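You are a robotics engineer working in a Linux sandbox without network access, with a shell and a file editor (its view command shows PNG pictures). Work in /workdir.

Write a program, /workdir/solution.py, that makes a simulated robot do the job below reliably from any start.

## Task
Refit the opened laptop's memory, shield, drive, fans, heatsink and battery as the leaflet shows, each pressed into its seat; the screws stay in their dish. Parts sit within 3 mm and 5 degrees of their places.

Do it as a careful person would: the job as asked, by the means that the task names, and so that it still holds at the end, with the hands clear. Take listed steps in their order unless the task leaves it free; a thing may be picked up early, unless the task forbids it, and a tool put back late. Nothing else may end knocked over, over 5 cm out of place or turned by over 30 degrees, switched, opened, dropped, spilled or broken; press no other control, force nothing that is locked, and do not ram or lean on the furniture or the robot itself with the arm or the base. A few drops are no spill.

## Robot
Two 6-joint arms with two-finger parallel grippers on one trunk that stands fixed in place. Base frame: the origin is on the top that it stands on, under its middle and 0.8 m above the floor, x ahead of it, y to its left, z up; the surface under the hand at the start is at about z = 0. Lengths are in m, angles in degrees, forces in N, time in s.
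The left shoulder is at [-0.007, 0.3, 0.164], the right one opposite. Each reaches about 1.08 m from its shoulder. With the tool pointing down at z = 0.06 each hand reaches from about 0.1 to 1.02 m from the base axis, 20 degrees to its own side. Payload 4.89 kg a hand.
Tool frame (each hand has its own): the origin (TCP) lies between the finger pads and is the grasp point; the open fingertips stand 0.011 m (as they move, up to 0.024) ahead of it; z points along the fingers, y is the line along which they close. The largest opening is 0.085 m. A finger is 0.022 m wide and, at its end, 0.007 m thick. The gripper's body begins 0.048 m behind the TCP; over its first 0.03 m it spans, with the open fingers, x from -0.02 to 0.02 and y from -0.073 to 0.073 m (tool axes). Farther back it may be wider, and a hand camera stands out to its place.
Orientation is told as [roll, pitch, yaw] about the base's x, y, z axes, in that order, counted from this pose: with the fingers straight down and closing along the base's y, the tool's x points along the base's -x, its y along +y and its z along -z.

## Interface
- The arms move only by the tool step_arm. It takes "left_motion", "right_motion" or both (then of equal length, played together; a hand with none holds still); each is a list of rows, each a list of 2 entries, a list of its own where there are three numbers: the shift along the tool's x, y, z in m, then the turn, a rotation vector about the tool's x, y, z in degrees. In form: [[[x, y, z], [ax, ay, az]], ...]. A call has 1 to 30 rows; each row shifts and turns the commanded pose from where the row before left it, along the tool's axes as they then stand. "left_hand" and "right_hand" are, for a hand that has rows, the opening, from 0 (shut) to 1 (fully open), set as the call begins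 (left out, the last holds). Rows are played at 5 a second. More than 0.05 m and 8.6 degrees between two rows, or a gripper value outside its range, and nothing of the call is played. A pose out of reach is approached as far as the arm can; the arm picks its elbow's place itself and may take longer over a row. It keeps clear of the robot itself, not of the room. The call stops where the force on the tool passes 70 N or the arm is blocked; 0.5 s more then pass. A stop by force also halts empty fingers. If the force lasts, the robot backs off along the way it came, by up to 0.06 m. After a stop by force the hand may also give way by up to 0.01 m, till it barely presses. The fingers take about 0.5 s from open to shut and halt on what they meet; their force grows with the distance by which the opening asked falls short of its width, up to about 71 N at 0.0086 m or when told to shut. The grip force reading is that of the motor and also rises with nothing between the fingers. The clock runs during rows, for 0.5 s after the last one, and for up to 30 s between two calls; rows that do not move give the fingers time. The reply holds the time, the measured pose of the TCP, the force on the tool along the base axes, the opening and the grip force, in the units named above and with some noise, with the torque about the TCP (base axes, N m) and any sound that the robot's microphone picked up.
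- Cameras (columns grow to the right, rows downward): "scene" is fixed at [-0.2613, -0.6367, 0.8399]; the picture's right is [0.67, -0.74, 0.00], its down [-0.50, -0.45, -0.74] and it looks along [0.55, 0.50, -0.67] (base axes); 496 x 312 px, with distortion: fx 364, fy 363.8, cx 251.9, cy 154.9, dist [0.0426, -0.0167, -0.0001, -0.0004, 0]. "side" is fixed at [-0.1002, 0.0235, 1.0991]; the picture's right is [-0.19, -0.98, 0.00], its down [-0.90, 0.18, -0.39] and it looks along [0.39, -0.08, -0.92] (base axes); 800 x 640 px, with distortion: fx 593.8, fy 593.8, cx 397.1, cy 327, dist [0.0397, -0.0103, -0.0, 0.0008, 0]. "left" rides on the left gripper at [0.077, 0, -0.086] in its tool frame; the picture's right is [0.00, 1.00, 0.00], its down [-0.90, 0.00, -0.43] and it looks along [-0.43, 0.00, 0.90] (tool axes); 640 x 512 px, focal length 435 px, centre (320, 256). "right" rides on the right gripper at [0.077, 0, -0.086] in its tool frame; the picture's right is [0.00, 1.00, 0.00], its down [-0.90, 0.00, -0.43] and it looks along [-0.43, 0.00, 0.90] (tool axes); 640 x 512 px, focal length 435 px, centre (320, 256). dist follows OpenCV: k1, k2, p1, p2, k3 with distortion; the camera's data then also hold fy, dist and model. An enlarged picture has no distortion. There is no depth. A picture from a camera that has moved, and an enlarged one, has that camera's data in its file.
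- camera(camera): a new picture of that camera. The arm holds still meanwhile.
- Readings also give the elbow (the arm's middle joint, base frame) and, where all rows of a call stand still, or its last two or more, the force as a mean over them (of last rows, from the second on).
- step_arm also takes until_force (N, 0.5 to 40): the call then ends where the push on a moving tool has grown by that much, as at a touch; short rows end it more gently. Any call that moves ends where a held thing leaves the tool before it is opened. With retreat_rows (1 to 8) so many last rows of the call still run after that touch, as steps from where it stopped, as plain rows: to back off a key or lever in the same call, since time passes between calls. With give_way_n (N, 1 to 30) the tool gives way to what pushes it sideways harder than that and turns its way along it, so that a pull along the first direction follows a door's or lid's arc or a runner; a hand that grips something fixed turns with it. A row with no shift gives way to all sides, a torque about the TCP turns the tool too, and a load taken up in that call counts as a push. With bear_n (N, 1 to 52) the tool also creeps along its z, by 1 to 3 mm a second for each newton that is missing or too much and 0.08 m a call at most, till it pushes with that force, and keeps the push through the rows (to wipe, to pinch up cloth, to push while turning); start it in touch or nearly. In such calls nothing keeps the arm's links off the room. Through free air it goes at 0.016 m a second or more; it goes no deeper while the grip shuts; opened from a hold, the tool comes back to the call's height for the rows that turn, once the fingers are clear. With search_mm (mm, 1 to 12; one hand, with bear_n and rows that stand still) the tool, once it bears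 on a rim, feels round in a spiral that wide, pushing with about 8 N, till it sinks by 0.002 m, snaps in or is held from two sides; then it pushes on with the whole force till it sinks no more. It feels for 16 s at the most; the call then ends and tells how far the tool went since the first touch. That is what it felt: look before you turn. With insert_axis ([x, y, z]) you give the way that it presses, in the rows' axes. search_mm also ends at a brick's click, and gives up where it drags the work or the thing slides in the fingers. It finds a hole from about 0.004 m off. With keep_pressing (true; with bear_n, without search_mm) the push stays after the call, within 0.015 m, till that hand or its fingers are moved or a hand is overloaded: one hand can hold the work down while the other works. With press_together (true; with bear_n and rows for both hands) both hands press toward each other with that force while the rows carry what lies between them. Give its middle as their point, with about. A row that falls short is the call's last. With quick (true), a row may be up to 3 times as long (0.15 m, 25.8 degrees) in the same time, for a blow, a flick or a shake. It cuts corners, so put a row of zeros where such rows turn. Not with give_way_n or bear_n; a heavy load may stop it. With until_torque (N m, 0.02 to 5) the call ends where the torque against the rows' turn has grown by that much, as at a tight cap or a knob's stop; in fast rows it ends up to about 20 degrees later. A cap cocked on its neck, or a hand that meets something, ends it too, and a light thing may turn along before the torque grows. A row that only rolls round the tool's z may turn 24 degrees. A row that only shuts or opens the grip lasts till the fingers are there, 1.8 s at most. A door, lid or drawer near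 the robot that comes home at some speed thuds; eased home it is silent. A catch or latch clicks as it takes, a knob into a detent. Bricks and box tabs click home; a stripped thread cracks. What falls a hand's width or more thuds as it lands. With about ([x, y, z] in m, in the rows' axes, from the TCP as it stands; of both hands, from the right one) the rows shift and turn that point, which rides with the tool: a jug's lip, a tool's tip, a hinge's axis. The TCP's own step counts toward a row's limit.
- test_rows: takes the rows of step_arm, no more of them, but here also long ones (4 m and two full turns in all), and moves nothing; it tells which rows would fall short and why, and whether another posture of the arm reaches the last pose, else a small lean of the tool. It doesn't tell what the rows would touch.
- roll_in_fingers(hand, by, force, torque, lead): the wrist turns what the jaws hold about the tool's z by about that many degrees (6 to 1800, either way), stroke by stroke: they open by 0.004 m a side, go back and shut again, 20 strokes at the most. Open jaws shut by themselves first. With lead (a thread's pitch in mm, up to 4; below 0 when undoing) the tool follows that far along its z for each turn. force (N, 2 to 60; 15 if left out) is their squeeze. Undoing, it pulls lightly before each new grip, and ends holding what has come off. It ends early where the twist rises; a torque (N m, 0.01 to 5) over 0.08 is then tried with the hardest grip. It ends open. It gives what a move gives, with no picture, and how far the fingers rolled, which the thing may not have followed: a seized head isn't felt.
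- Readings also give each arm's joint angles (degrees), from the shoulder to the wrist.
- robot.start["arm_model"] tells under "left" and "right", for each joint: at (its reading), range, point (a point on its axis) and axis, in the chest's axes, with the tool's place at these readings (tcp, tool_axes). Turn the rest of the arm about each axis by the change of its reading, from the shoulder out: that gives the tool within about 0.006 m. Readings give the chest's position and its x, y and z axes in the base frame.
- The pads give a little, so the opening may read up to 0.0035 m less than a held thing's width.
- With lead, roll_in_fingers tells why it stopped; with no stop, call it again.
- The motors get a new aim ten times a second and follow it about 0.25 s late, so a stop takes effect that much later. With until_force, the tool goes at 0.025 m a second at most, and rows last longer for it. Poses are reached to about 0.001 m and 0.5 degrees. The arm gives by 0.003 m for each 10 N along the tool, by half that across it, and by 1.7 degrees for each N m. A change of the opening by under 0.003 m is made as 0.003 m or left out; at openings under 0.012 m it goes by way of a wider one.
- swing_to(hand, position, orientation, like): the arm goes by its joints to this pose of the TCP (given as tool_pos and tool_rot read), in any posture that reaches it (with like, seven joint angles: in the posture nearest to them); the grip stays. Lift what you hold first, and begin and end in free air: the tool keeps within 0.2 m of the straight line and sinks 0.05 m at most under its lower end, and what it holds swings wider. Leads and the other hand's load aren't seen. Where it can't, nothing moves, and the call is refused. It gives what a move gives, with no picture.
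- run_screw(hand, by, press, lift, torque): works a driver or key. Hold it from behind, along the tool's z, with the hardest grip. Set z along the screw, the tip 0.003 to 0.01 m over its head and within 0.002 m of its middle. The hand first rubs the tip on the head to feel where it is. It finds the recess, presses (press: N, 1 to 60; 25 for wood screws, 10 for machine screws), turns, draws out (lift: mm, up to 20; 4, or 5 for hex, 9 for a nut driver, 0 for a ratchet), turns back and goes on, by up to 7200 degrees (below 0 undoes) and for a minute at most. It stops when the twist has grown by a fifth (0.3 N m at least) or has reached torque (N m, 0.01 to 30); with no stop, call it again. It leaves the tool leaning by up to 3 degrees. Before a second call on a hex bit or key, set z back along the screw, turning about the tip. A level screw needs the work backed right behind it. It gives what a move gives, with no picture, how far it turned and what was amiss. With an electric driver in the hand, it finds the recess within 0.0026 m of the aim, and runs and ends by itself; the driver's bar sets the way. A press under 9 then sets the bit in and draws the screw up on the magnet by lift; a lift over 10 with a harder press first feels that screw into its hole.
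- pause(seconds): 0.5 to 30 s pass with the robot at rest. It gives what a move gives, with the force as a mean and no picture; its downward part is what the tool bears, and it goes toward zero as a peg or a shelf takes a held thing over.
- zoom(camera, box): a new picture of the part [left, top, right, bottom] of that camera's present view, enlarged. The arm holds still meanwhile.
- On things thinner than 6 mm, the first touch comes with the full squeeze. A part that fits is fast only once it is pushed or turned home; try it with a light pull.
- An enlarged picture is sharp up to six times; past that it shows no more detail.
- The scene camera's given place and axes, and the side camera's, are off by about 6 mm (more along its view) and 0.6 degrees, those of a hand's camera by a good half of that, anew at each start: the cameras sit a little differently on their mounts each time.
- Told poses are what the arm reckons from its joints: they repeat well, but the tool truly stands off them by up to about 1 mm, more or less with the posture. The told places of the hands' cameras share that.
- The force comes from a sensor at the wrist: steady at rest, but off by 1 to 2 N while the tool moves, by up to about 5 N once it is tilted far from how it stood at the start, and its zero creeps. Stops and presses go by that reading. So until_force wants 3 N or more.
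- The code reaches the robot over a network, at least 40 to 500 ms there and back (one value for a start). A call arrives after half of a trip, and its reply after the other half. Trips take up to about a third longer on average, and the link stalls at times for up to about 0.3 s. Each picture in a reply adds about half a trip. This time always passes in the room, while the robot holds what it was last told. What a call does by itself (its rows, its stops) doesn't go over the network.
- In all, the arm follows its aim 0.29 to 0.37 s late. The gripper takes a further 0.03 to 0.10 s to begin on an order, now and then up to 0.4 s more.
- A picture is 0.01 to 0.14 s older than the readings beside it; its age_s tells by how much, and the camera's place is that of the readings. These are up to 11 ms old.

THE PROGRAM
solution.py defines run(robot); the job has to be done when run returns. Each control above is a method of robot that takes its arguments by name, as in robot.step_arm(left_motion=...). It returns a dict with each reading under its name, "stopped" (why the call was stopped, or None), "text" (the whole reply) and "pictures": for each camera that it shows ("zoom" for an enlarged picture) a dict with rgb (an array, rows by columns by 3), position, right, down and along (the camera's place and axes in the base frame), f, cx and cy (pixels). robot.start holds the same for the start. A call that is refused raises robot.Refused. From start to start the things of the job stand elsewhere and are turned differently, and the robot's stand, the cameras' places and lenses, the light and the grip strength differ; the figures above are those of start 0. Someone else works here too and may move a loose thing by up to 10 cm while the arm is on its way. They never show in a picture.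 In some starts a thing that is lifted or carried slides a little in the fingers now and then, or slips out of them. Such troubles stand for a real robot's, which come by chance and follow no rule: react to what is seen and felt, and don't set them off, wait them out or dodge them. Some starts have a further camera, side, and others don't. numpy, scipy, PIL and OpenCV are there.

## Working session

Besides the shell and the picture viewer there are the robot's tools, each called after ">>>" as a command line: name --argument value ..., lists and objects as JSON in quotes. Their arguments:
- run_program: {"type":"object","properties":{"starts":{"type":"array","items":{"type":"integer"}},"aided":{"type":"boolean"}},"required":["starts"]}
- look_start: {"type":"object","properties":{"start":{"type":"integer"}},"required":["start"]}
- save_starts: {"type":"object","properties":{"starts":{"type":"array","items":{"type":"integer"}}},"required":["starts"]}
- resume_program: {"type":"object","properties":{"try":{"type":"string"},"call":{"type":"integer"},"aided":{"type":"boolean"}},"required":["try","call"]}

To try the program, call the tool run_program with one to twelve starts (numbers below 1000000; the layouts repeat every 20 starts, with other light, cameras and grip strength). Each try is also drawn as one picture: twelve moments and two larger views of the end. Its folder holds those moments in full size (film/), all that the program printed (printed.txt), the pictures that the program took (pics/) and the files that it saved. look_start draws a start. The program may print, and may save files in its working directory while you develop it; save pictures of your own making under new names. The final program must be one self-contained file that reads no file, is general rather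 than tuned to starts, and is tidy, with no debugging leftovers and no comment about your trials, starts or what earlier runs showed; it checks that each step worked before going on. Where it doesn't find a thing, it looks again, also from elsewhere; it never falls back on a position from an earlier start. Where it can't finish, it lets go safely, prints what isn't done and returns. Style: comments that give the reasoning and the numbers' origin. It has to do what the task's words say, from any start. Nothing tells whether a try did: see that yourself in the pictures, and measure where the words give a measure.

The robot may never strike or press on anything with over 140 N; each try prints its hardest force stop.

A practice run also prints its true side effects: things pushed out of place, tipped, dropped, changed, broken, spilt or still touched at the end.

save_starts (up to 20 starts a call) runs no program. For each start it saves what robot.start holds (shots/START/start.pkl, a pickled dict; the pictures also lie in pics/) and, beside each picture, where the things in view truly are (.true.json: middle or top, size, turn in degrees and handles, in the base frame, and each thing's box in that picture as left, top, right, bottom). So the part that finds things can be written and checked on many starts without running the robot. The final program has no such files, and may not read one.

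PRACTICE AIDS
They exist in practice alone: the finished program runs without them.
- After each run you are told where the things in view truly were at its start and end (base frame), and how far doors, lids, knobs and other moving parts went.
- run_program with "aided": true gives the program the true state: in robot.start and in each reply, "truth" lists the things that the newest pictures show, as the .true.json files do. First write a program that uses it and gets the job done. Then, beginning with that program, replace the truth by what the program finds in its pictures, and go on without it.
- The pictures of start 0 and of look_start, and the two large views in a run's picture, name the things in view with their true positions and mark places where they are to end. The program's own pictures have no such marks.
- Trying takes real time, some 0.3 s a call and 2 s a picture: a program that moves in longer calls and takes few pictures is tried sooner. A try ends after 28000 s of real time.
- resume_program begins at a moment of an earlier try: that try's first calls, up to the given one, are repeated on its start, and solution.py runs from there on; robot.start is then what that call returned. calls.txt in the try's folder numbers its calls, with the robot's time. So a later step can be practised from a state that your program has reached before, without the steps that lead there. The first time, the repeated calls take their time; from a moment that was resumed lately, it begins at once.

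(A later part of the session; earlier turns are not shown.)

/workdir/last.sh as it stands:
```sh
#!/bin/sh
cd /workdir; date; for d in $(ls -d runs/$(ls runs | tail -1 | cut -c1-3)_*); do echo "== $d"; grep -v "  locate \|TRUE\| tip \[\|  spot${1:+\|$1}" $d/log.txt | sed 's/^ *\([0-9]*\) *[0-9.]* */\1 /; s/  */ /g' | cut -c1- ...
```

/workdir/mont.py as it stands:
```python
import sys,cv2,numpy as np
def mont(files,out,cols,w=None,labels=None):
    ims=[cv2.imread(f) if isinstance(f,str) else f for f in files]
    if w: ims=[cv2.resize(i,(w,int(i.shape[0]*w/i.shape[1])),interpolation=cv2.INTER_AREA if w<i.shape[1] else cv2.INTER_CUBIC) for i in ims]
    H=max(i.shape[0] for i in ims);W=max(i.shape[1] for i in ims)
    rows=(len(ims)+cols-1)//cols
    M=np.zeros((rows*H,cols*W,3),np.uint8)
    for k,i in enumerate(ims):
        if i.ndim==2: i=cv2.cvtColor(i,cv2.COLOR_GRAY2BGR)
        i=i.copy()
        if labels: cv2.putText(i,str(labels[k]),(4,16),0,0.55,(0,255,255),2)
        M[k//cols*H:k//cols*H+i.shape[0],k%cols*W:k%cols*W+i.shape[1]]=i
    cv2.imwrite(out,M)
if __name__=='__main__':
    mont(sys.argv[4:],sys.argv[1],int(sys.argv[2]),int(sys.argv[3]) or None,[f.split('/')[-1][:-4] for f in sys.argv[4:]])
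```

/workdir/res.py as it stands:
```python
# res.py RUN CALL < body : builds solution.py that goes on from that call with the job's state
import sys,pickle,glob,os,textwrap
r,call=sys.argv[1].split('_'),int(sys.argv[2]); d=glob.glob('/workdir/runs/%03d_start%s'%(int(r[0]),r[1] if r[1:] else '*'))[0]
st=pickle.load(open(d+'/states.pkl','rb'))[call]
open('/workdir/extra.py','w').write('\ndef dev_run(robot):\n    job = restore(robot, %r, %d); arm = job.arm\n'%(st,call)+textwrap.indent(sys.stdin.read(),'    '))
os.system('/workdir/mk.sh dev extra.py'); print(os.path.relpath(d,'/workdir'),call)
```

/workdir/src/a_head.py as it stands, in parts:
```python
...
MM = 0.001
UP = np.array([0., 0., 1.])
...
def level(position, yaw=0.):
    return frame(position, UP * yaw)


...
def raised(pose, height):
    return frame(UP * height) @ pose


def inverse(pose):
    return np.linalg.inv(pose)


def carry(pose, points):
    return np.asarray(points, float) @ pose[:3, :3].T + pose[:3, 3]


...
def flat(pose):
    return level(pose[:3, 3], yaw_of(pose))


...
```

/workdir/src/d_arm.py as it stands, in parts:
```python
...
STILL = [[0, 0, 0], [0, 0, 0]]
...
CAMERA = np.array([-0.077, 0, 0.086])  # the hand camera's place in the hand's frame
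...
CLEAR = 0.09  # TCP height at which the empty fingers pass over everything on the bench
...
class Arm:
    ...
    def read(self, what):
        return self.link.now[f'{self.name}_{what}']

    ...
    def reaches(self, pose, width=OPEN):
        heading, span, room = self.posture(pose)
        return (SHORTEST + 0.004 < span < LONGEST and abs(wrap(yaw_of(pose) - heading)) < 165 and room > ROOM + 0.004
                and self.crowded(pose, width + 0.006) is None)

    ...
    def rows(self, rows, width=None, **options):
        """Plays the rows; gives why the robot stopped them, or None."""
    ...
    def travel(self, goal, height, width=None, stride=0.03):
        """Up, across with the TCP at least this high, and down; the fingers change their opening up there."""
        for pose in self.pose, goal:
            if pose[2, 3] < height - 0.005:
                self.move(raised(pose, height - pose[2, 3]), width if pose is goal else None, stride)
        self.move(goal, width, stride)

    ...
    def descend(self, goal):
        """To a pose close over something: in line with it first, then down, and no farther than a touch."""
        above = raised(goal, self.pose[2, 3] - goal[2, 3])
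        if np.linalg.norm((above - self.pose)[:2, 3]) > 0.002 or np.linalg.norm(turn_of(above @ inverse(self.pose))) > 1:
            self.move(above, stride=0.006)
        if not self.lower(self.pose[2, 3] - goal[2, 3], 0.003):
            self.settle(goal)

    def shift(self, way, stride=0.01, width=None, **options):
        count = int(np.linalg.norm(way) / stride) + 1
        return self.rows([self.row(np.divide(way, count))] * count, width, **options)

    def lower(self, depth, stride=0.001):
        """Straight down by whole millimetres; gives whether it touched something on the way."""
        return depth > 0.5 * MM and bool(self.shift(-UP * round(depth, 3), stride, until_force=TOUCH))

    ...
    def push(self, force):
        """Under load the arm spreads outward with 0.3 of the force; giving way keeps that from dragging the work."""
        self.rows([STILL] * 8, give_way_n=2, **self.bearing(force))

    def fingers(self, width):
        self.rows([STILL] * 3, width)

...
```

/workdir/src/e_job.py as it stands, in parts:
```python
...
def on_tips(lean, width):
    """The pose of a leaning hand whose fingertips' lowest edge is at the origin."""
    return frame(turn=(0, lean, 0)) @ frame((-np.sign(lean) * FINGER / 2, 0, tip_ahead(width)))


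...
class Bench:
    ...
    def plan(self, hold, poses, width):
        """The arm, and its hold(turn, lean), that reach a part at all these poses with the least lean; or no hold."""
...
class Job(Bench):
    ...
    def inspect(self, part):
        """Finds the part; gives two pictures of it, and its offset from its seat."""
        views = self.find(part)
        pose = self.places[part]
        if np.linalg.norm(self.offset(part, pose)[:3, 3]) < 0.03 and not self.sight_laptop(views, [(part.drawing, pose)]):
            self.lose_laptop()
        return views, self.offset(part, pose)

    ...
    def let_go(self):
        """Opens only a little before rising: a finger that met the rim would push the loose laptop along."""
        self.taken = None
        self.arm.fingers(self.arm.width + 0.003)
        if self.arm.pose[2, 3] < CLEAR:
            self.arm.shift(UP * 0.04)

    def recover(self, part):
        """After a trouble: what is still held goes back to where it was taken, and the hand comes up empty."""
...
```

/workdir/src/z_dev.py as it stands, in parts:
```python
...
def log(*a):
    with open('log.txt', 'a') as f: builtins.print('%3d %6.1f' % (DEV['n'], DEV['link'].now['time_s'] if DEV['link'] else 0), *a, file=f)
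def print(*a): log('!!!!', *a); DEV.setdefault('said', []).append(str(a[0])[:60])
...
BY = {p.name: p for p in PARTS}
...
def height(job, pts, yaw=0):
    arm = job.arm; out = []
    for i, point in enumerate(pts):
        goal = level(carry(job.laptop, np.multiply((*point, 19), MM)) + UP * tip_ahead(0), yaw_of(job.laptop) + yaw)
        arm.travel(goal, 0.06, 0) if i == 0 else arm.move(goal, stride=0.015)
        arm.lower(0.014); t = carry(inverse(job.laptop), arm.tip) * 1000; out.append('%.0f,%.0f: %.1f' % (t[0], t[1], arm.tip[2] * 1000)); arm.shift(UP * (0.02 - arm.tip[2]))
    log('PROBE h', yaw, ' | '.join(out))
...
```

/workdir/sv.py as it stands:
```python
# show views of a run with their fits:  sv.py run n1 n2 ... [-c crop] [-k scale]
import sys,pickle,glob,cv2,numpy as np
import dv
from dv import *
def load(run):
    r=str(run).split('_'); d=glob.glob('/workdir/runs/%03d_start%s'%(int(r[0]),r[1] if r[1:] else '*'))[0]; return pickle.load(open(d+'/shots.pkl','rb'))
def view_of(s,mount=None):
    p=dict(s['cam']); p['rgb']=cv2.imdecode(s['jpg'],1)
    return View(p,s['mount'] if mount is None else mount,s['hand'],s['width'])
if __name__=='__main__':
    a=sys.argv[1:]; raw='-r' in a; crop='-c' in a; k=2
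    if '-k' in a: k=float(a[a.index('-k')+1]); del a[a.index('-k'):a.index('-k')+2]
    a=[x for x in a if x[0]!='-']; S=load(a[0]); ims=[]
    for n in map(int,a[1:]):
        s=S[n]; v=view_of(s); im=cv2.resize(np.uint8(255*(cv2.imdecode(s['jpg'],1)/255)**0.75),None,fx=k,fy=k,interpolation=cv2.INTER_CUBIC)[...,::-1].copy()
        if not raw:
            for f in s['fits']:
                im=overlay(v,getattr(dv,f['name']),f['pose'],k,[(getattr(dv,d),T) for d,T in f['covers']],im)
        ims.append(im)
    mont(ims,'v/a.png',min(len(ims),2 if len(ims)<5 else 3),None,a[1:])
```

```bash
cd /workdir && python3 sv.py 83_21 87 89 -r -k 1.1 && cp v/a.png v/b.png; python3 sv.py 83_28 40 42 -r -k 1.1 && cp v/a.png v/c.png;  python3 sv.py 83_38 355 357 -r -k 1.1; python3 -c "
import cv2,numpy as np
ims=[cv2.imread('v/%s.png'%n) for n in 'bca']; print([i.shape for i in ims]); cv2.imwrite('v/a.png',np.vstack(ims))"; grep '!!!!' runs/083_start38/log.txt | cut -c1-120 | head -8; grep "" runs/083_start32/log.txt | awk '$1>=600 && $1<=640' | grep "locate BATT\|spot\|!!!!\|INSP" | cut -c1-150
```

```text
[(563, 1408, 3), (563, 1408, 3), (563, 1408, 3)]
347  685.2 !!!! heatsink: the heatsink is not between the fingers
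368  725.1 !!!! heatsink: the left hand did not arrive: out of reach
391  763.6 !!!! heatsink: the left hand did not arrive: out of reach
412  799.8 !!!! heatsink: the left hand did not arrive: out of reach
434  837.4 !!!! heatsink: the left hand did not arrive: out of reach
456  875.3 !!!! heatsink: the left hand did not arrive: out of reach
481  915.9 !!!! heatsink: the left hand did not arrive: out of reach
502  951.7 !!!! heatsink: the left hand did not arrive: out of reach
608 1081.7  INSPECT heatsink left (0.28 -0.08 -0.25 | 0.15 0.23 -0.27)
608 1081.7   spot battery 18 None
608 1081.7   spot battery 10 None
608 1081.7   spot battery 8 None
610 1094.0   spot battery 610 None
612 1102.0   spot battery 612 (537.45 -79.46 5.78 | -0.28 2.57 -0.03)
616 1109.2   locate BATTERY [614, 616] (537.64 -79.50 6.69 | -0.25 2.61 0.00) 0.89 moved (0.19 -0.03 0.91 | -0.25 2.61 0.04)
616 1109.2  INSPECT battery left (114.90 -127.86 -8.39 | -0.20 2.57 -0.15)
619 1116.0 !!!! battery: the battery is not where it was
626 1126.6   locate BATTERY [624, 626] (558.95 -98.94 7.20 | 0.64 0.41 0.50) 0.05 moved (21.31 -19.44 0.51 | 0.64 0.41 0.50)
626 1126.6   locate BATTERY [624, 626] (555.89 -74.28 13.37 | 0.60 0.59 2.08) 0.05 moved (18.26 5.22 -1.63 | 0.60 0.59 2.08)
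626 1126.6   locate BATTERY [624, 626] (534.65 -78.35 7.18 | -0.14 -0.48 0.88) 0.03 moved (-2.99 1.15 2.18 | -0.14 -0.48 0.88)
626 1126.6   spot battery 624 (596.52 -102.96 9.23 | 0.31 2.08 -20.50)
630 1136.1   locate BATTERY [628, 630] (598.06 -106.99 5.72 | 0.16 0.67 -20.35) 0.91 moved (2.85 -3.24 -3.51 | 0.04 0.68 0.15)
630 1136.1  INSPECT battery left (175.25 -155.52 -9.33 | 0.22 0.63 -20.51)
633 1143.5   locate BATTERY [628, 630, 633] (597.90 -106.98 5.97 | 0.18 0.84 -20.36) 0.89 moved (-0.16 -0.04 0.25 | -0.01 0.17 -0.01)
```

View /workdir/v/a.png

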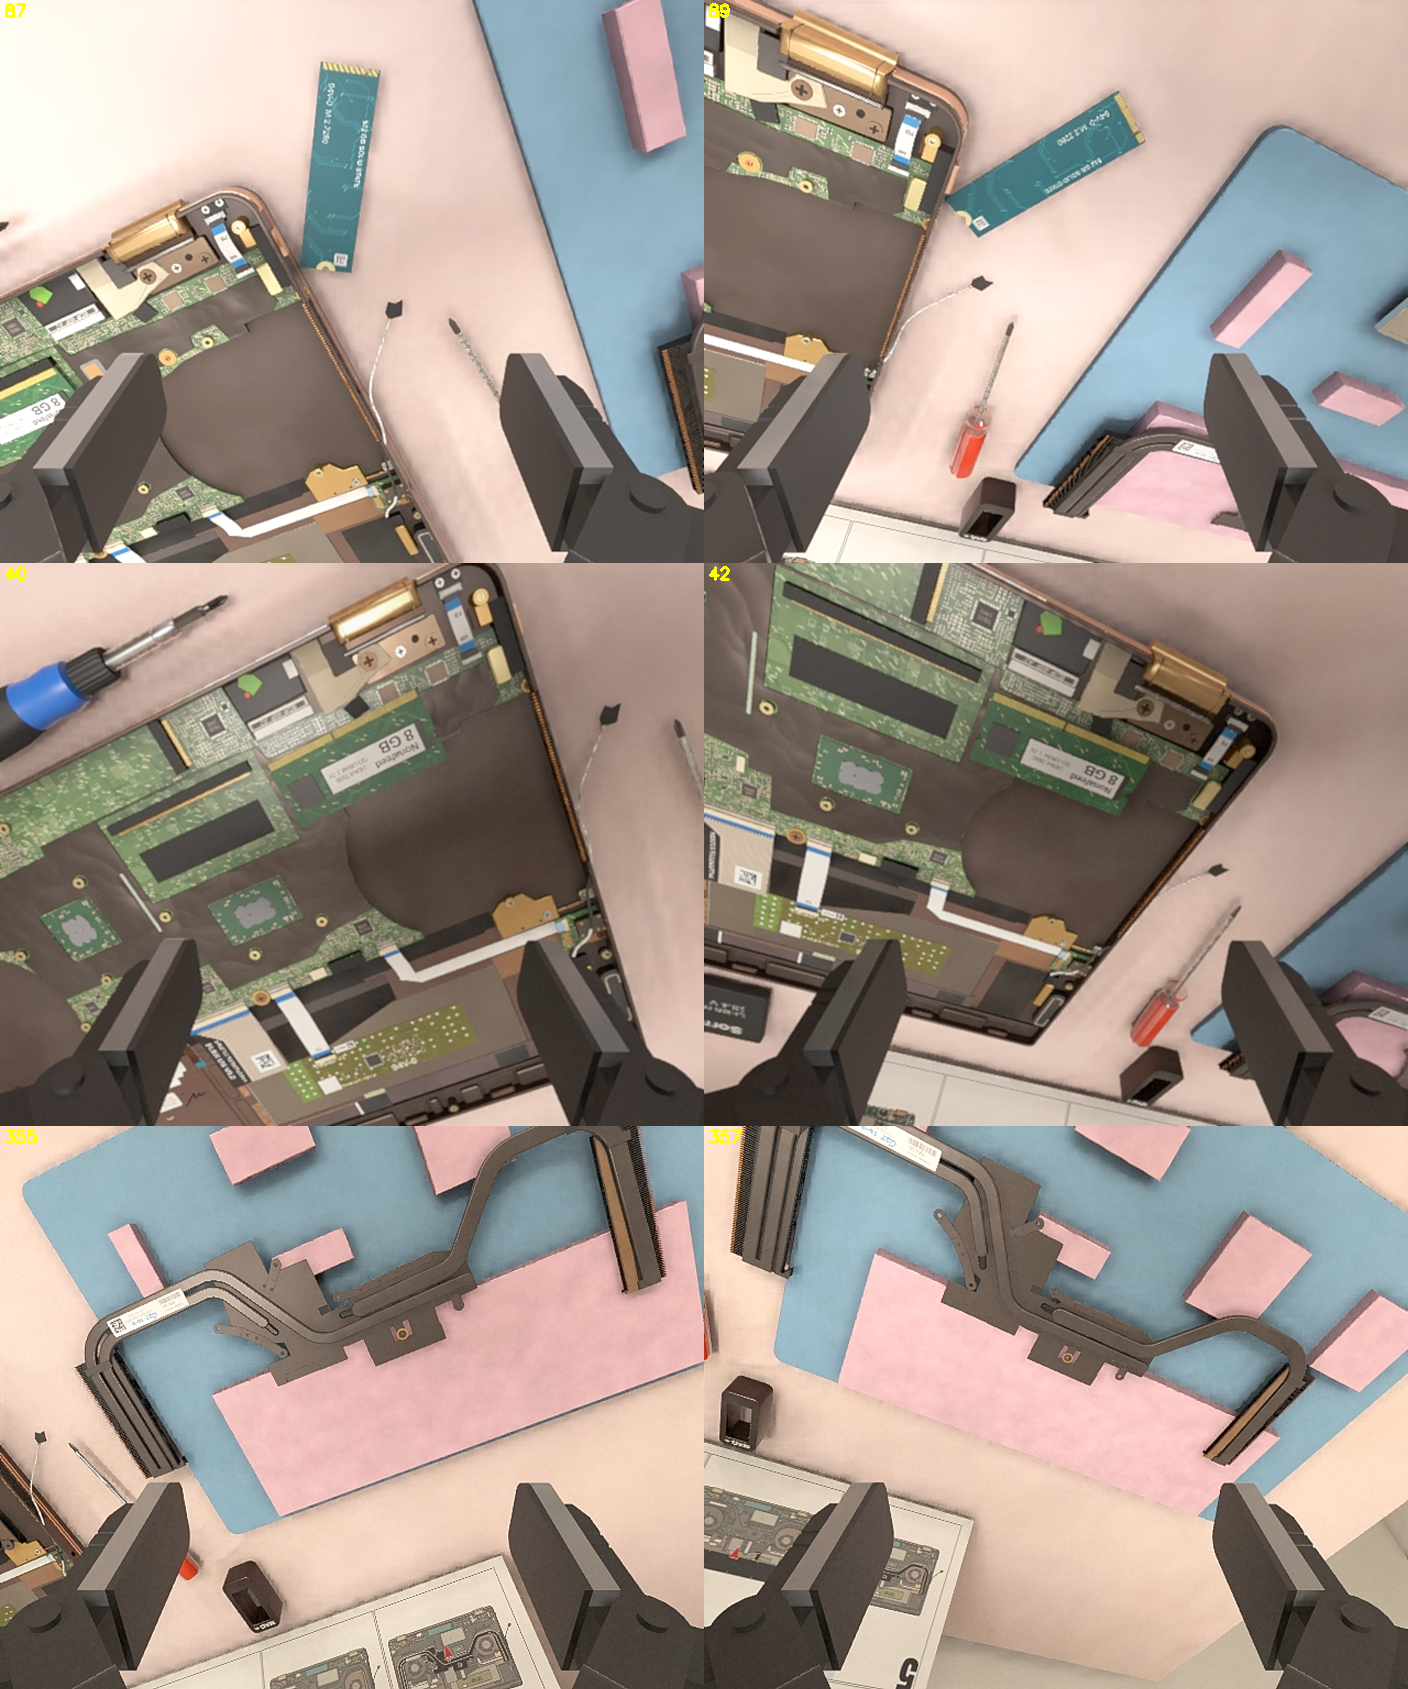

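```bash
cd /workdir && cat >> src/z_dev.py <<'EOF'
def sidegrip(job, part, width, squeeze, y=0, force=0, yaw=90, back=0):
    views, off = job.inspect(part); arm = job.arm; P = flat(job.places[part]); w = width * MM
    arm, hold = job.plan(lambda turn, lean: level((0, y * MM, 0), yaw + turn) @ on_tips(lean, w), [P], w)
    goal = P @ hold
    arm.travel(raised(goal, 0.02), CLEAR, w + 0.006); arm.descend(raised(goal, 0.004)); t = arm.lower(0.012); arm.rows([STILL] * 2)
    out = ['top %.1f touch %s tip %.2f F%.1f' % (P[2, 3] * 1000, t, job.height() * 1000, arm.read('contact_force')[2])]
    if force: arm.push(force); out.append('bear %.2f' % (job.height() * 1000))
    if back: arm.shift(UP * back * MM)
    def note(n): out.append('%s z%.2f w%.1f g%.0f F%.1f' % (n, job.height() * 1000, arm.width * 1000, arm.read('grasp_force'), arm.read('contact_force')[2]))
    arm.fingers(w - squeeze * MM); note('shut'); here = arm.pose
    arm.shift(UP * 0.006, 0.001); arm.rows([STILL] * 2); note('up6')
    if arm.read('grasp_force') > 3:
        for way in (0.06, 0), (-0.06, 0), (0, 0.04), (0, -0.04), (0.06, 0), (-0.06, 0):
            arm.shift(np.array([*way, 0.01 if way == (0.06, 0) else -0.01 if way == (-0.06, 0) else 0]), 0.02)
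            if arm.read('grasp_force') < 3: break
        arm.rows([STILL] * 10); note('moved')
        arm.lower(0.03)
    job.places[part] = arm.pose @ inverse(here) @ P
    job.let_go(); log('SIDE', width, squeeze, y, force, ' | '.join(out))
EOF
python3 res.py 83_21 89 <<'EOF'
D = BY['drive']
job.places[D] = level((0.1905, -0.0889, 0.002), 57.5)
for k in [dict(squeeze=2), dict(squeeze=2.8), dict(squeeze=4.5), dict(squeeze=2.8, force=4), dict(squeeze=2.8, back=1), dict(squeeze=2.8, y=20), dict(squeeze=8)]:
    try: sidegrip(job, D, 21.8, **k)
    except Trouble as t: log('TROUBLE', t); job.recover(D)
EOF
```

```text
runs/083_start21 89
```

>>> resume_program --try "runs/083_start21" --call 89

```text
start 21: the program ran to its end; ended at 336 s after 110 calls; force stops 0; side effects: none; picture: runs/084_start21/film.png
truly, at the start (base frame, m): memory module middle [0.235, 0.12, 0.016], turned -90.0 degrees; memory shield middle [0.17, 0.12, 0.013], turned -90.0 degrees; teal ssd middle [0.203, 0.025, 0.016], turned 0.0 degrees; brown cooling fan middle [0.191, 0.317, 0.018], turned -90.0 degrees; black cooling fan middle [0.195, 0.227, 0.018], turned -90.0 degrees; heatsink middle [0.342, 0.181, 0.016], turned -90.0 degrees; laptop battery middle [0.474, -0.43, 0.005], turned -90.0 degrees; red antenna lead middle [0.362, -0.503, 0.045], turned to 150.0 degrees (shut 0.0, open 150.0); usb board ribbon cable middle [0.331, -0.38, 0.009], turned to -0.0 degrees (shut 0.0, open 50.0); sensor ribbon cable middle [0.327, -0.35, 0.01], turned to -0.0 degrees (shut 0.0, open 50.0); backlight ribbon cable middle [0.326, -0.339, 0.01], turned to -0.0 degrees (shut 0.0, open 50.0); keyboard ribbon cable middle [0.338, -0.314, 0.009], turned to -0.0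 degrees (shut 0.0, open 50.0); keyboard connector latch middle [0.314, -0.314, 0.012], turned to -0.0 degrees (shut 0.0, open 90.0); touchpad ribbon cable middle [0.337, -0.276, 0.009], turned to -0.0 degrees (shut 0.0, open 50.0); laptop leaflet middle [0.581, -0.005, 0.133], turned -91.0 degrees; laptop lid middle [0.299, -0.3, 0.003], turned to -0.0 degrees (shut 0.0, open 135.0)
truly, at the end (base frame, m): memory module middle [0.227, -0.269, 0.012], turned -89.0 degrees; memory shield middle [0.17, 0.12, 0.013], turned -90.0 degrees; teal ssd middle [0.188, -0.091, 0.001], turned -28.0 degrees; brown cooling fan middle [0.191, 0.317, 0.018], turned -90.0 degrees; black cooling fan middle [0.195, 0.227, 0.018], turned -90.0 degrees; heatsink middle [0.342, 0.181, 0.016], turned -90.0 degrees; laptop battery middle [0.474, -0.43, 0.005], turned -90.0 degrees; laptop power button middle [0.202, -0.12, 0.012], slid to -0.0 (shut 0.0, open 0.001); white antenna lead middle [0.271, -0.104, 0.005], turned to 0.0 degrees (shut 0.0, open 150.0); red screwdriver middle [0.33, -0.062, 0.007], turned 98.0 degrees; audio board ribbon cable middle [0.325, -0.217, 0.01], turned to -0.0 degrees (shut 0.0, open 50.0); blue precision screwdriver middle [0.152, -0.287, 0.011], turned 1.0 degrees; opened laptop middle [0.298, -0.3, 0.012], turned -90.0 degrees; touchpad ribbon cable middle [0.337, -0.276, 0.009], turned to -0.0 degrees (shut 0.0, open 50.0); laptop lid middle [0.299, -0.3, 0.003], turned to -0.0 degrees (shut 0.0, open 135.0); keyboard connector latch middle [0.314, -0.314, 0.012], turned to -0.0 degrees (shut 0.0, open 90.0)
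truly, parts that move: red antenna lead turns from 0 (shut) to 150 (open) degrees: 150 at the start, 150 to 150 on the way, 150 at the end; usb board ribbon cable turns from 0 (shut) to 50 (open) degrees: -0 at the start, -0 to -0 on the way, -0 at the end; sensor ribbon cable turns from 0 (shut) to 50 (open) degrees: -0 at the start, -0 to -0 on the way, -0 at the end; backlight ribbon cable turns from 0 (shut) to 50 (open) degrees: -0 at the start, -0 to -0 on the way, -0 at the end; keyboard ribbon cable turns from 0 (shut) to 50 (open) degrees: -0 at the start, -0 to -0 on the way, 0 at the end; keyboard connector latch turns from 0 (shut) to 90 (open) degrees: -0 at the start, -0 to -0 on the way, -0 at the end; touchpad ribbon cable turns from 0 (shut) to 50 (open) degrees: -0 at the start, -0 to -0 on the way, -0 at the end; laptop lid turns from 0 (shut) to 135 (open) degrees: -0 at the start, -0 to -0 on the way, -0 at the end
real 137 s; 0 troubles; s 1 seated
```

```bash
cd /workdir && ./last.sh ' offset'; sed -n '345,370p' runs/083_start38/calls.txt | cut -c1-150; grep -n "" runs/083_start38/log.txt | awk -F: '{print $2}' | awk '$1>=366 && $1<=371' | cut -c1-150
```

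```text
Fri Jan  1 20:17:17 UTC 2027
== runs/084_start21
93 INSPECT drive left (2.95 214.07 -11.44 | 0.48 -0.38 57.20)
106 SIDE 21.8 2 0 0 top 1.9 touch True tip -0.03 F0.1 | shut z-0.08 w19.9 g0 F1.7 | up6 z5.72 w19.9 g0 F-0.4
111 INSPECT drive left (2.88 214.17 -11.50 | 0.36 -0.43 57.36)
122 SIDE 21.8 2.8 0 0 top 1.8 touch True tip 0.09 F0.7 | shut z0.58 w19.2 g0 F2.5 | up6 z5.80 w19.2 g0 F0.0
127 INSPECT drive left (2.46 214.07 -10.26 | 0.41 0.52 57.60)
137 SIDE 21.8 4.5 0 0 top 3.0 touch True tip 0.12 F0.8 | shut z1.76 w17.3 g0 F6.4 | up6 z5.56 w17.3 g0 F-0.2
142 INSPECT drive left (1.33 212.49 -11.49 | 0.32 -0.27 59.20)
153 SIDE 21.8 2.8 0 4 top 1.8 touch True tip 0.06 F0.6 | bear -0.04 | shut z2.07 w17.5 g0 F8.0 | up6 z4.37 w17.5 g0 F-0.2
158 INSPECT drive left (1.58 213.35 -10.46 | 0.54 0.50 59.17)
169 SIDE 21.8 2.8 0 0 top 2.8 touch True tip -0.11 F0.6 | shut z1.22 w19.2 g0 F2.0 | up6 z7.02 w19.2 g0 F0.1
174 INSPECT drive left (1.06 212.85 -10.81 | 0.46 0.18 59.47)
184 SIDE 21.8 2.8 20 0 top 2.5 touch True tip -0.08 F1.0 | shut z1.65 w17.5 g0 F5.8 | up6 z6.13 w17.5 g0 F-0.5
189 INSPECT drive left (0.68 211.97 -10.81 | 0.49 0.26 61.18)
199 SIDE 21.8 8 0 0 top 2.5 touch True tip -0.06 F0.7 | shut z2.19 w13.7 g0 F7.4 | up6 z5.89 w13.7 g0 F0.1
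345 681.0 s camera
346 683.5 s step_arm
347 685.2 s step_arm
348 686.5 s step_arm
349 688.2 s step_arm
350 693.0 s step_arm
351 693.0 s camera
352 695.8 s step_arm
353 695.9 s camera
354 703.4 s step_arm
355 703.5 s camera
356 706.3 s step_arm
357 706.3 s camera
358 710.1 s step_arm
359 711.2 s step_arm
360 711.2 s camera
361 713.6 s step_arm
362 716.8 s step_arm
363 718.2 s step_arm
364 720.0 s step_arm
365 721.5 s step_arm
366 721.5 s camera
367 723.4 s step_arm
368 725.1 s step_arm
369 726.9 s step_arm
370 728.2 s step_arm
366  721.5   locate HEATSINK [366] (260.65 742.59 51.94 | 1.05 -0.24 -2.29) 0.63 moved (0.63 0.28 -0.01 | 0.11 -0.20 -0.20)
366  721.5 >> place heatsink
368  725.1 !!!! heatsink
371  730.4     left {'until_force'
```

```bash
cd /workdir && cat >> src/z_dev.py <<'EOF'
def leangrip(job, part, width, squeeze, lean, y=0, force=0, yaw=90, zoom=None):
    views, off = job.inspect(part); arm = job.arm; P = flat(job.places[part]); w = width * MM
    holds = [level((0, y * MM, 0), yaw + turn) @ on_tips(l, w) for l in (lean, -lean) for turn in (0, 180)]
    holds = [h for h in holds if all(arm.reaches(raised(P @ h, z), w) for z in (0, 0.05)) and carry(P @ h, CAMERA)[2] > 0.08]
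    if not holds: log('no hold', lean); return
    goal = P @ holds[0]
    arm.travel(raised(goal, 0.02), CLEAR, w + 0.006); arm.descend(raised(goal, 0.004)); t = arm.lower(0.012); arm.rows([STILL] * 2)
    out = [str(arm.read('tool_rot')), 'top %.1f touch %s tip %.2f F%.1f' % (P[2, 3] * 1000, t, job.height() * 1000, arm.read('contact_force')[2])]
    if force: arm.push(force); out.append('bear %.2f' % (job.height() * 1000))
    def note(n): out.append('%s z%.2f w%.1f g%.0f F%.1f' % (n, job.height() * 1000, arm.width * 1000, arm.read('grasp_force'), arm.read('contact_force')[2]))
    arm.fingers(w - squeeze * MM); note('shut'); here = arm.pose
    if zoom: cv2.imwrite('z_%s.png' % zoom, job.link.call('zoom', camera=arm.name, box=[220, 300, 420, 460])['pictures']['zoom']['rgb'][..., ::-1])
    arm.shift(UP * (0.006 + force * 0.0003), 0.001); arm.rows([STILL] * 2); note('up6')
    if arm.read('grasp_force') > 3:
        for way in (0.06, 0), (-0.06, 0), (0, 0.04), (0, -0.04), (0.06, 0), (-0.06, 0):
            arm.shift(np.array([*way, 0.01 if way == (0.06, 0) else -0.01 if way == (-0.06, 0) else 0]), 0.02)
            if arm.read('grasp_force') < 3: break
        arm.rows([STILL] * 10); note('moved')
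        arm.lower(0.03)
    job.places[part] = arm.pose @ inverse(here) @ P
    job.let_go(); log('SIDE', width, squeeze, lean, y, force, ' | '.join(out))
EOF
python3 res.py 83_21 89 <<'EOF'
D = BY['drive']
job.places[D] = level((0.1905, -0.0889, 0.002), 57.5)
for k in [dict(lean=0, squeeze=3, force=15, zoom='a'), dict(lean=0, squeeze=6, force=35, zoom='b'), dict(lean=30, squeeze=3, zoom='c'), dict(lean=45, squeeze=3, zoom='d'), dict(lean=60, squeeze=3, zoom='e'), dict(lean=45, squeeze=5, force=10), dict(lean=10, squeeze=5, force=20)]:
    try: leangrip(job, D, 21.8, **k)
    except Trouble as t: log('TROUBLE', t); job.recover(D)
EOF
```

```text
runs/083_start21 89
```

>>> resume_program --try "runs/083_start21" --call 89

```text
start 21: the program ran to its end; ended at 1672 s after 643 calls; force stops 1, the hardest at 70 N; side effects: none; picture: runs/085_start21/film.png
truly, at the start (base frame, m): memory module middle [0.235, 0.12, 0.016], turned -90.0 degrees; memory shield middle [0.17, 0.12, 0.013], turned -90.0 degrees; teal ssd middle [0.203, 0.025, 0.016], turned 0.0 degrees; brown cooling fan middle [0.191, 0.317, 0.018], turned -90.0 degrees; black cooling fan middle [0.195, 0.227, 0.018], turned -90.0 degrees; heatsink middle [0.342, 0.181, 0.016], turned -90.0 degrees; laptop battery middle [0.474, -0.43, 0.005], turned -90.0 degrees; red antenna lead middle [0.362, -0.503, 0.045], turned to 150.0 degrees (shut 0.0, open 150.0); usb board ribbon cable middle [0.331, -0.38, 0.009], turned to -0.0 degrees (shut 0.0, open 50.0); sensor ribbon cable middle [0.327, -0.35, 0.01], turned to -0.0 degrees (shut 0.0, open 50.0); backlight ribbon cable middle [0.326, -0.339, 0.01], turned to -0.0 degrees (shut 0.0, open 50.0); keyboard ribbon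 cable middle [0.338, -0.314, 0.009], turned to -0.0 degrees (shut 0.0, open 50.0); keyboard connector latch middle [0.314, -0.314, 0.012], turned to -0.0 degrees (shut 0.0, open 90.0); touchpad ribbon cable middle [0.337, -0.276, 0.009], turned to -0.0 degrees (shut 0.0, open 50.0); laptop leaflet middle [0.581, -0.005, 0.133], turned -91.0 degrees; laptop lid middle [0.299, -0.3, 0.003], turned to -0.0 degrees (shut 0.0, open 135.0)
truly, at the end (base frame, m): memory module middle [0.227, -0.269, 0.012], turned -89.0 degrees; memory shield middle [0.17, 0.12, 0.013], turned -90.0 degrees; teal ssd middle [0.194, -0.083, 0.001], turned -31.0 degrees; brown cooling fan middle [0.191, 0.317, 0.018], turned -90.0 degrees; black cooling fan middle [0.195, 0.227, 0.018], turned -90.0 degrees; heatsink middle [0.342, 0.181, 0.016], turned -90.0 degrees; laptop battery middle [0.474, -0.43, 0.005], turned -90.0 degrees; syringe plunger middle [0.243, -0.77, 0.006], slid to 0.0 (shut 0.0, open 0.03); thermal paste syringe middle [0.187, -0.77, 0.005], turned -90.0 degrees; foam swab middle [0.19, -0.833, 0.002], turned -93.0 degrees; foam swab middle [0.176, -0.812, 0.002], turned -86.0 degrees; foam swab middle [0.185, -0.849, 0.002], turned -88.0 degrees; syringe cap middle [0.152, -0.77, 0.004], turned -90.0 degrees; black ssd middle [0.33, -0.73, 0.001], turned -82.0 degrees; foam swab middle [0.264, -0.907, 0.002], turned -12.0 degrees; foam swab middle [0.166, -0.887, 0.002], turned -104.0 degrees
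truly, parts that move: red antenna lead turns from 0 (shut) to 150 (open) degrees: 150 at the start, 150 to 150 on the way, 150 at the end; usb board ribbon cable turns from 0 (shut) to 50 (open) degrees: -0 at the start, -0 to -0 on the way, -0 at the end; sensor ribbon cable turns from 0 (shut) to 50 (open) degrees: -0 at the start, -0 to -0 on the way, -0 at the end; backlight ribbon cable turns from 0 (shut) to 50 (open) degrees: -0 at the start, -0 to -0 on the way, -0 at the end; keyboard ribbon cable turns from 0 (shut) to 50 (open) degrees: -0 at the start, -0 to -0 on the way, 0 at the end; keyboard connector latch turns from 0 (shut) to 90 (open) degrees: -0 at the start, -0 to -0 on the way, -0 at the end; touchpad ribbon cable turns from 0 (shut) to 50 (open) degrees: -0 at the start, -0 to -0 on the way, 0 at the end; laptop lid turns from 0 (shut) to 135 (open) degrees: -0 at the start, -0 to -0 on the way, -0 at the end
real 1270 s; 0 troubles; s 1 seated
```

```bash
cd /workdir && ./last.sh ' offset'; python3 -c "
import cv2,glob
from mont import mont
f=sorted(glob.glob('runs/085_start21/z_*.png')); mont([cv2.resize(cv2.imread(x),(500,400)) for x in f],'v/a.png',3,None,[x[-5] for x in f])"
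```

```text
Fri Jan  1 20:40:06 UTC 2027
== runs/085_start21
93 INSPECT drive left (2.86 214.14 -11.35 | 0.36 -0.51 57.15)
108 SIDE 21.8 3 0 0 15 [0.3, -0.1, 147.4] | top 2.0 touch True tip 0.17 F0.9 | bear -0.03 | shut z0.11 w18.0 g0 F1.3 | up6 z11.01 w18.0 g0 F-0.3
202 TROUBLE the drive is nowhere to be seen
311 TROUBLE the drive is nowhere to be seen
420 TROUBLE the drive is nowhere to be seen
525 TROUBLE the drive is nowhere to be seen
626 TROUBLE the drive is nowhere to be seen
731 TROUBLE the drive is nowhere to be seen
```

View /workdir/v/a.png

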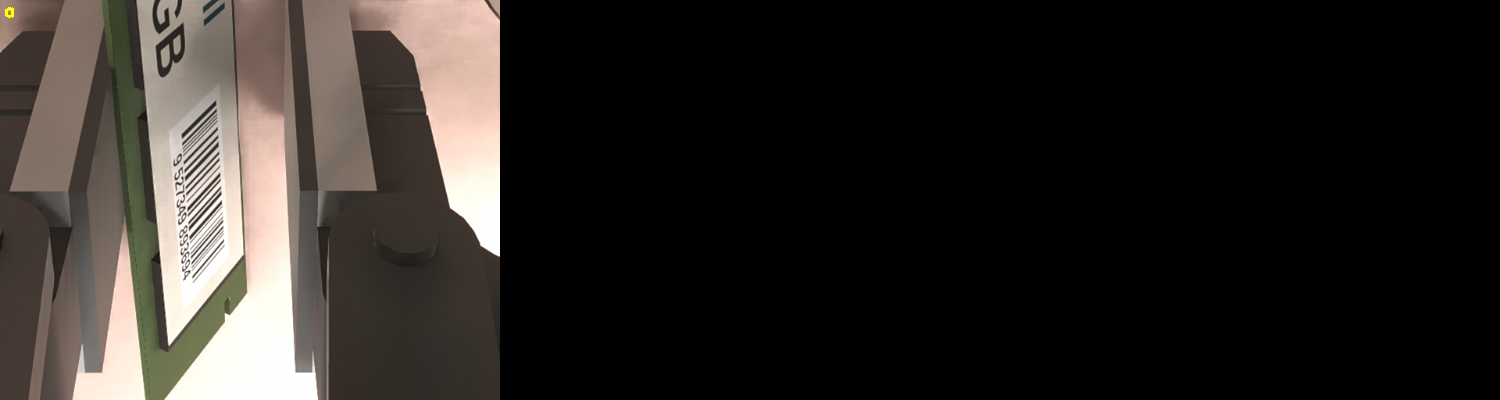

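```bash
cd /workdir && python3 res.py 83_21 89 <<'EOF'
D = BY['drive']
job.places[D] = level((0.1905, -0.0889, 0.002), 57.5)
job.wide_views = lambda last: []
for k in [dict(lean=60, squeeze=3, zoom='a'), dict(lean=45, squeeze=3, zoom='b'), dict(lean=30, squeeze=3, zoom='c'), dict(lean=15, squeeze=3, zoom='d'), dict(lean=0, squeeze=1, zoom='e'), dict(lean=0, squeeze=3, zoom='f')]:
    try: leangrip(job, D, 21.8, **k)
    except Trouble as t: log('TROUBLE', t); job.recover(D)
EOF
sed -i 's/box=\[220, 300, 420, 460\]/box=[240, 190, 400, 318]/' src/z_dev.py solution.py
```

```text
runs/083_start21 89
```

>>> resume_program --try "runs/083_start21" --call 89

```text
start 21: the program ran to its end; ended at 375 s after 107 calls; force stops 0; side effects: none; picture: runs/086_start21/film.png
truly, at the start (base frame, m): memory module middle [0.235, 0.12, 0.016], turned -90.0 degrees; memory shield middle [0.17, 0.12, 0.013], turned -90.0 degrees; teal ssd middle [0.203, 0.025, 0.016], turned 0.0 degrees; brown cooling fan middle [0.191, 0.317, 0.018], turned -90.0 degrees; black cooling fan middle [0.195, 0.227, 0.018], turned -90.0 degrees; heatsink middle [0.342, 0.181, 0.016], turned -90.0 degrees; laptop battery middle [0.474, -0.43, 0.005], turned -90.0 degrees; red antenna lead middle [0.362, -0.503, 0.045], turned to 150.0 degrees (shut 0.0, open 150.0); usb board ribbon cable middle [0.331, -0.38, 0.009], turned to -0.0 degrees (shut 0.0, open 50.0); sensor ribbon cable middle [0.327, -0.35, 0.01], turned to -0.0 degrees (shut 0.0, open 50.0); backlight ribbon cable middle [0.326, -0.339, 0.01], turned to -0.0 degrees (shut 0.0, open 50.0); keyboard ribbon cable middle [0.338, -0.314, 0.009], turned to -0.0 degrees (shut 0.0, open 50.0); keyboard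 connector latch middle [0.314, -0.314, 0.012], turned to -0.0 degrees (shut 0.0, open 90.0); touchpad ribbon cable middle [0.337, -0.276, 0.009], turned to -0.0 degrees (shut 0.0, open 50.0); laptop leaflet middle [0.581, -0.005, 0.133], turned -91.0 degrees; laptop lid middle [0.299, -0.3, 0.003], turned to -0.0 degrees (shut 0.0, open 135.0)
truly, at the end (base frame, m): memory module middle [0.227, -0.269, 0.012], turned -89.0 degrees; memory shield middle [0.17, 0.12, 0.013], turned -90.0 degrees; teal ssd middle [0.191, -0.087, 0.001], turned -33.0 degrees; brown cooling fan middle [0.191, 0.317, 0.018], turned -90.0 degrees; black cooling fan middle [0.195, 0.227, 0.018], turned -90.0 degrees; heatsink middle [0.342, 0.181, 0.016], turned -90.0 degrees; laptop battery middle [0.474, -0.43, 0.005], turned -90.0 degrees; laptop power button middle [0.202, -0.12, 0.012], slid to -0.0 (shut 0.0, open 0.001); white antenna lead middle [0.271, -0.104, 0.005], turned to 0.0 degrees (shut 0.0, open 150.0); red screwdriver middle [0.33, -0.062, 0.007], turned 98.0 degrees; audio board ribbon cable middle [0.325, -0.217, 0.01], turned to -0.0 degrees (shut 0.0, open 50.0); opened laptop middle [0.298, -0.3, 0.012], turned -90.0 degrees; blue precision screwdriver middle [0.152, -0.287, 0.011], turned 1.0 degrees; touchpad ribbon cable middle [0.337, -0.276, 0.009], turned to 0.0 degrees (shut 0.0, open 50.0); laptop lid middle [0.299, -0.3, 0.003], turned to -0.0 degrees (shut 0.0, open 135.0); bit magnetiser middle [0.435, -0.021, 0.01], turned -90.0 degrees
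truly, parts that move: red antenna lead turns from 0 (shut) to 150 (open) degrees: 150 at the start, 150 to 150 on the way, 150 at the end; usb board ribbon cable turns from 0 (shut) to 50 (open) degrees: -0 at the start, -0 to -0 on the way, -0 at the end; sensor ribbon cable turns from 0 (shut) to 50 (open) degrees: -0 at the start, -0 to -0 on the way, -0 at the end; backlight ribbon cable turns from 0 (shut) to 50 (open) degrees: -0 at the start, -0 to -0 on the way, -0 at the end; keyboard ribbon cable turns from 0 (shut) to 50 (open) degrees: -0 at the start, -0 to -0 on the way, -0 at the end; keyboard connector latch turns from 0 (shut) to 90 (open) degrees: -0 at the start, -0 to -0 on the way, -0 at the end; touchpad ribbon cable turns from 0 (shut) to 50 (open) degrees: -0 at the start, -0 to -0 on the way, 0 at the end; laptop lid turns from 0 (shut) to 135 (open) degrees: -0 at the start, -0 to -0 on the way, -0 at the end
real 255 s; 0 troubles; s 1 seated
```

```bash
cd /workdir && ./last.sh ' offset'; python3 -c "
import cv2,glob
from mont import mont
f=sorted(glob.glob('runs/086_start21/z_*.png')); mont([cv2.resize(cv2.imread(x),(500,400)) for x in f],'v/a.png',3,None,[x[-5] for x in f])"
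```

```text
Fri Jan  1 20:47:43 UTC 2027
== runs/086_start21
93 INSPECT drive left (2.99 214.11 -11.12 | 0.45 -0.06 57.21)
95 TROUBLE the left hand did not arrive: out of reach
100 INSPECT drive left (2.97 214.07 -11.29 | 0.35 -0.35 57.17)
103 TROUBLE the left hand did not arrive: out of reach
108 INSPECT drive left (3.03 213.97 -10.82 | 0.46 0.23 57.24)
129 SIDE 21.8 3 30 0 0 [0.2, 30.1, 147.5] | top 2.5 touch True tip 0.01 F-0.1 | shut z0.06 w22.1 g17 F1.3 | up6 z5.06 w22.1 g16 F-0.5 | moved z5.56 w22.1 g16 F-0.2
135 INSPECT drive left (2.36 214.13 -11.25 | 0.43 -0.17 57.61)
155 SIDE 21.8 3 15 0 0 [0.0, 14.8, 147.9] | top 2.1 touch True tip 0.13 F0.2 | shut z0.22 w22.1 g15 F1.4 | up6 z5.12 w22.1 g15 F-0.7 | moved z5.32 w22.1 g16 F-0.2
161 INSPECT drive left (2.55 214.47 -11.12 | 0.46 -0.18 57.42)
174 SIDE 21.8 1 0 0 0 [-0.1, 0.0, 147.7] | top 2.2 touch True tip 0.09 F0.6 | shut z0.19 w21.1 g1 F2.2 | up6 z5.99 w21.1 g0 F0.1
180 INSPECT drive left (2.84 215.05 -11.30 | 0.48 -0.14 57.45)
196 SIDE 21.8 3 0 0 0 [-0.2, 0.1, 147.6] | top 2.0 touch True tip 0.07 F0.6 | shut z1.80 w18.7 g0 F7.1 | up6 z5.88 w18.7 g0 F0.0
```

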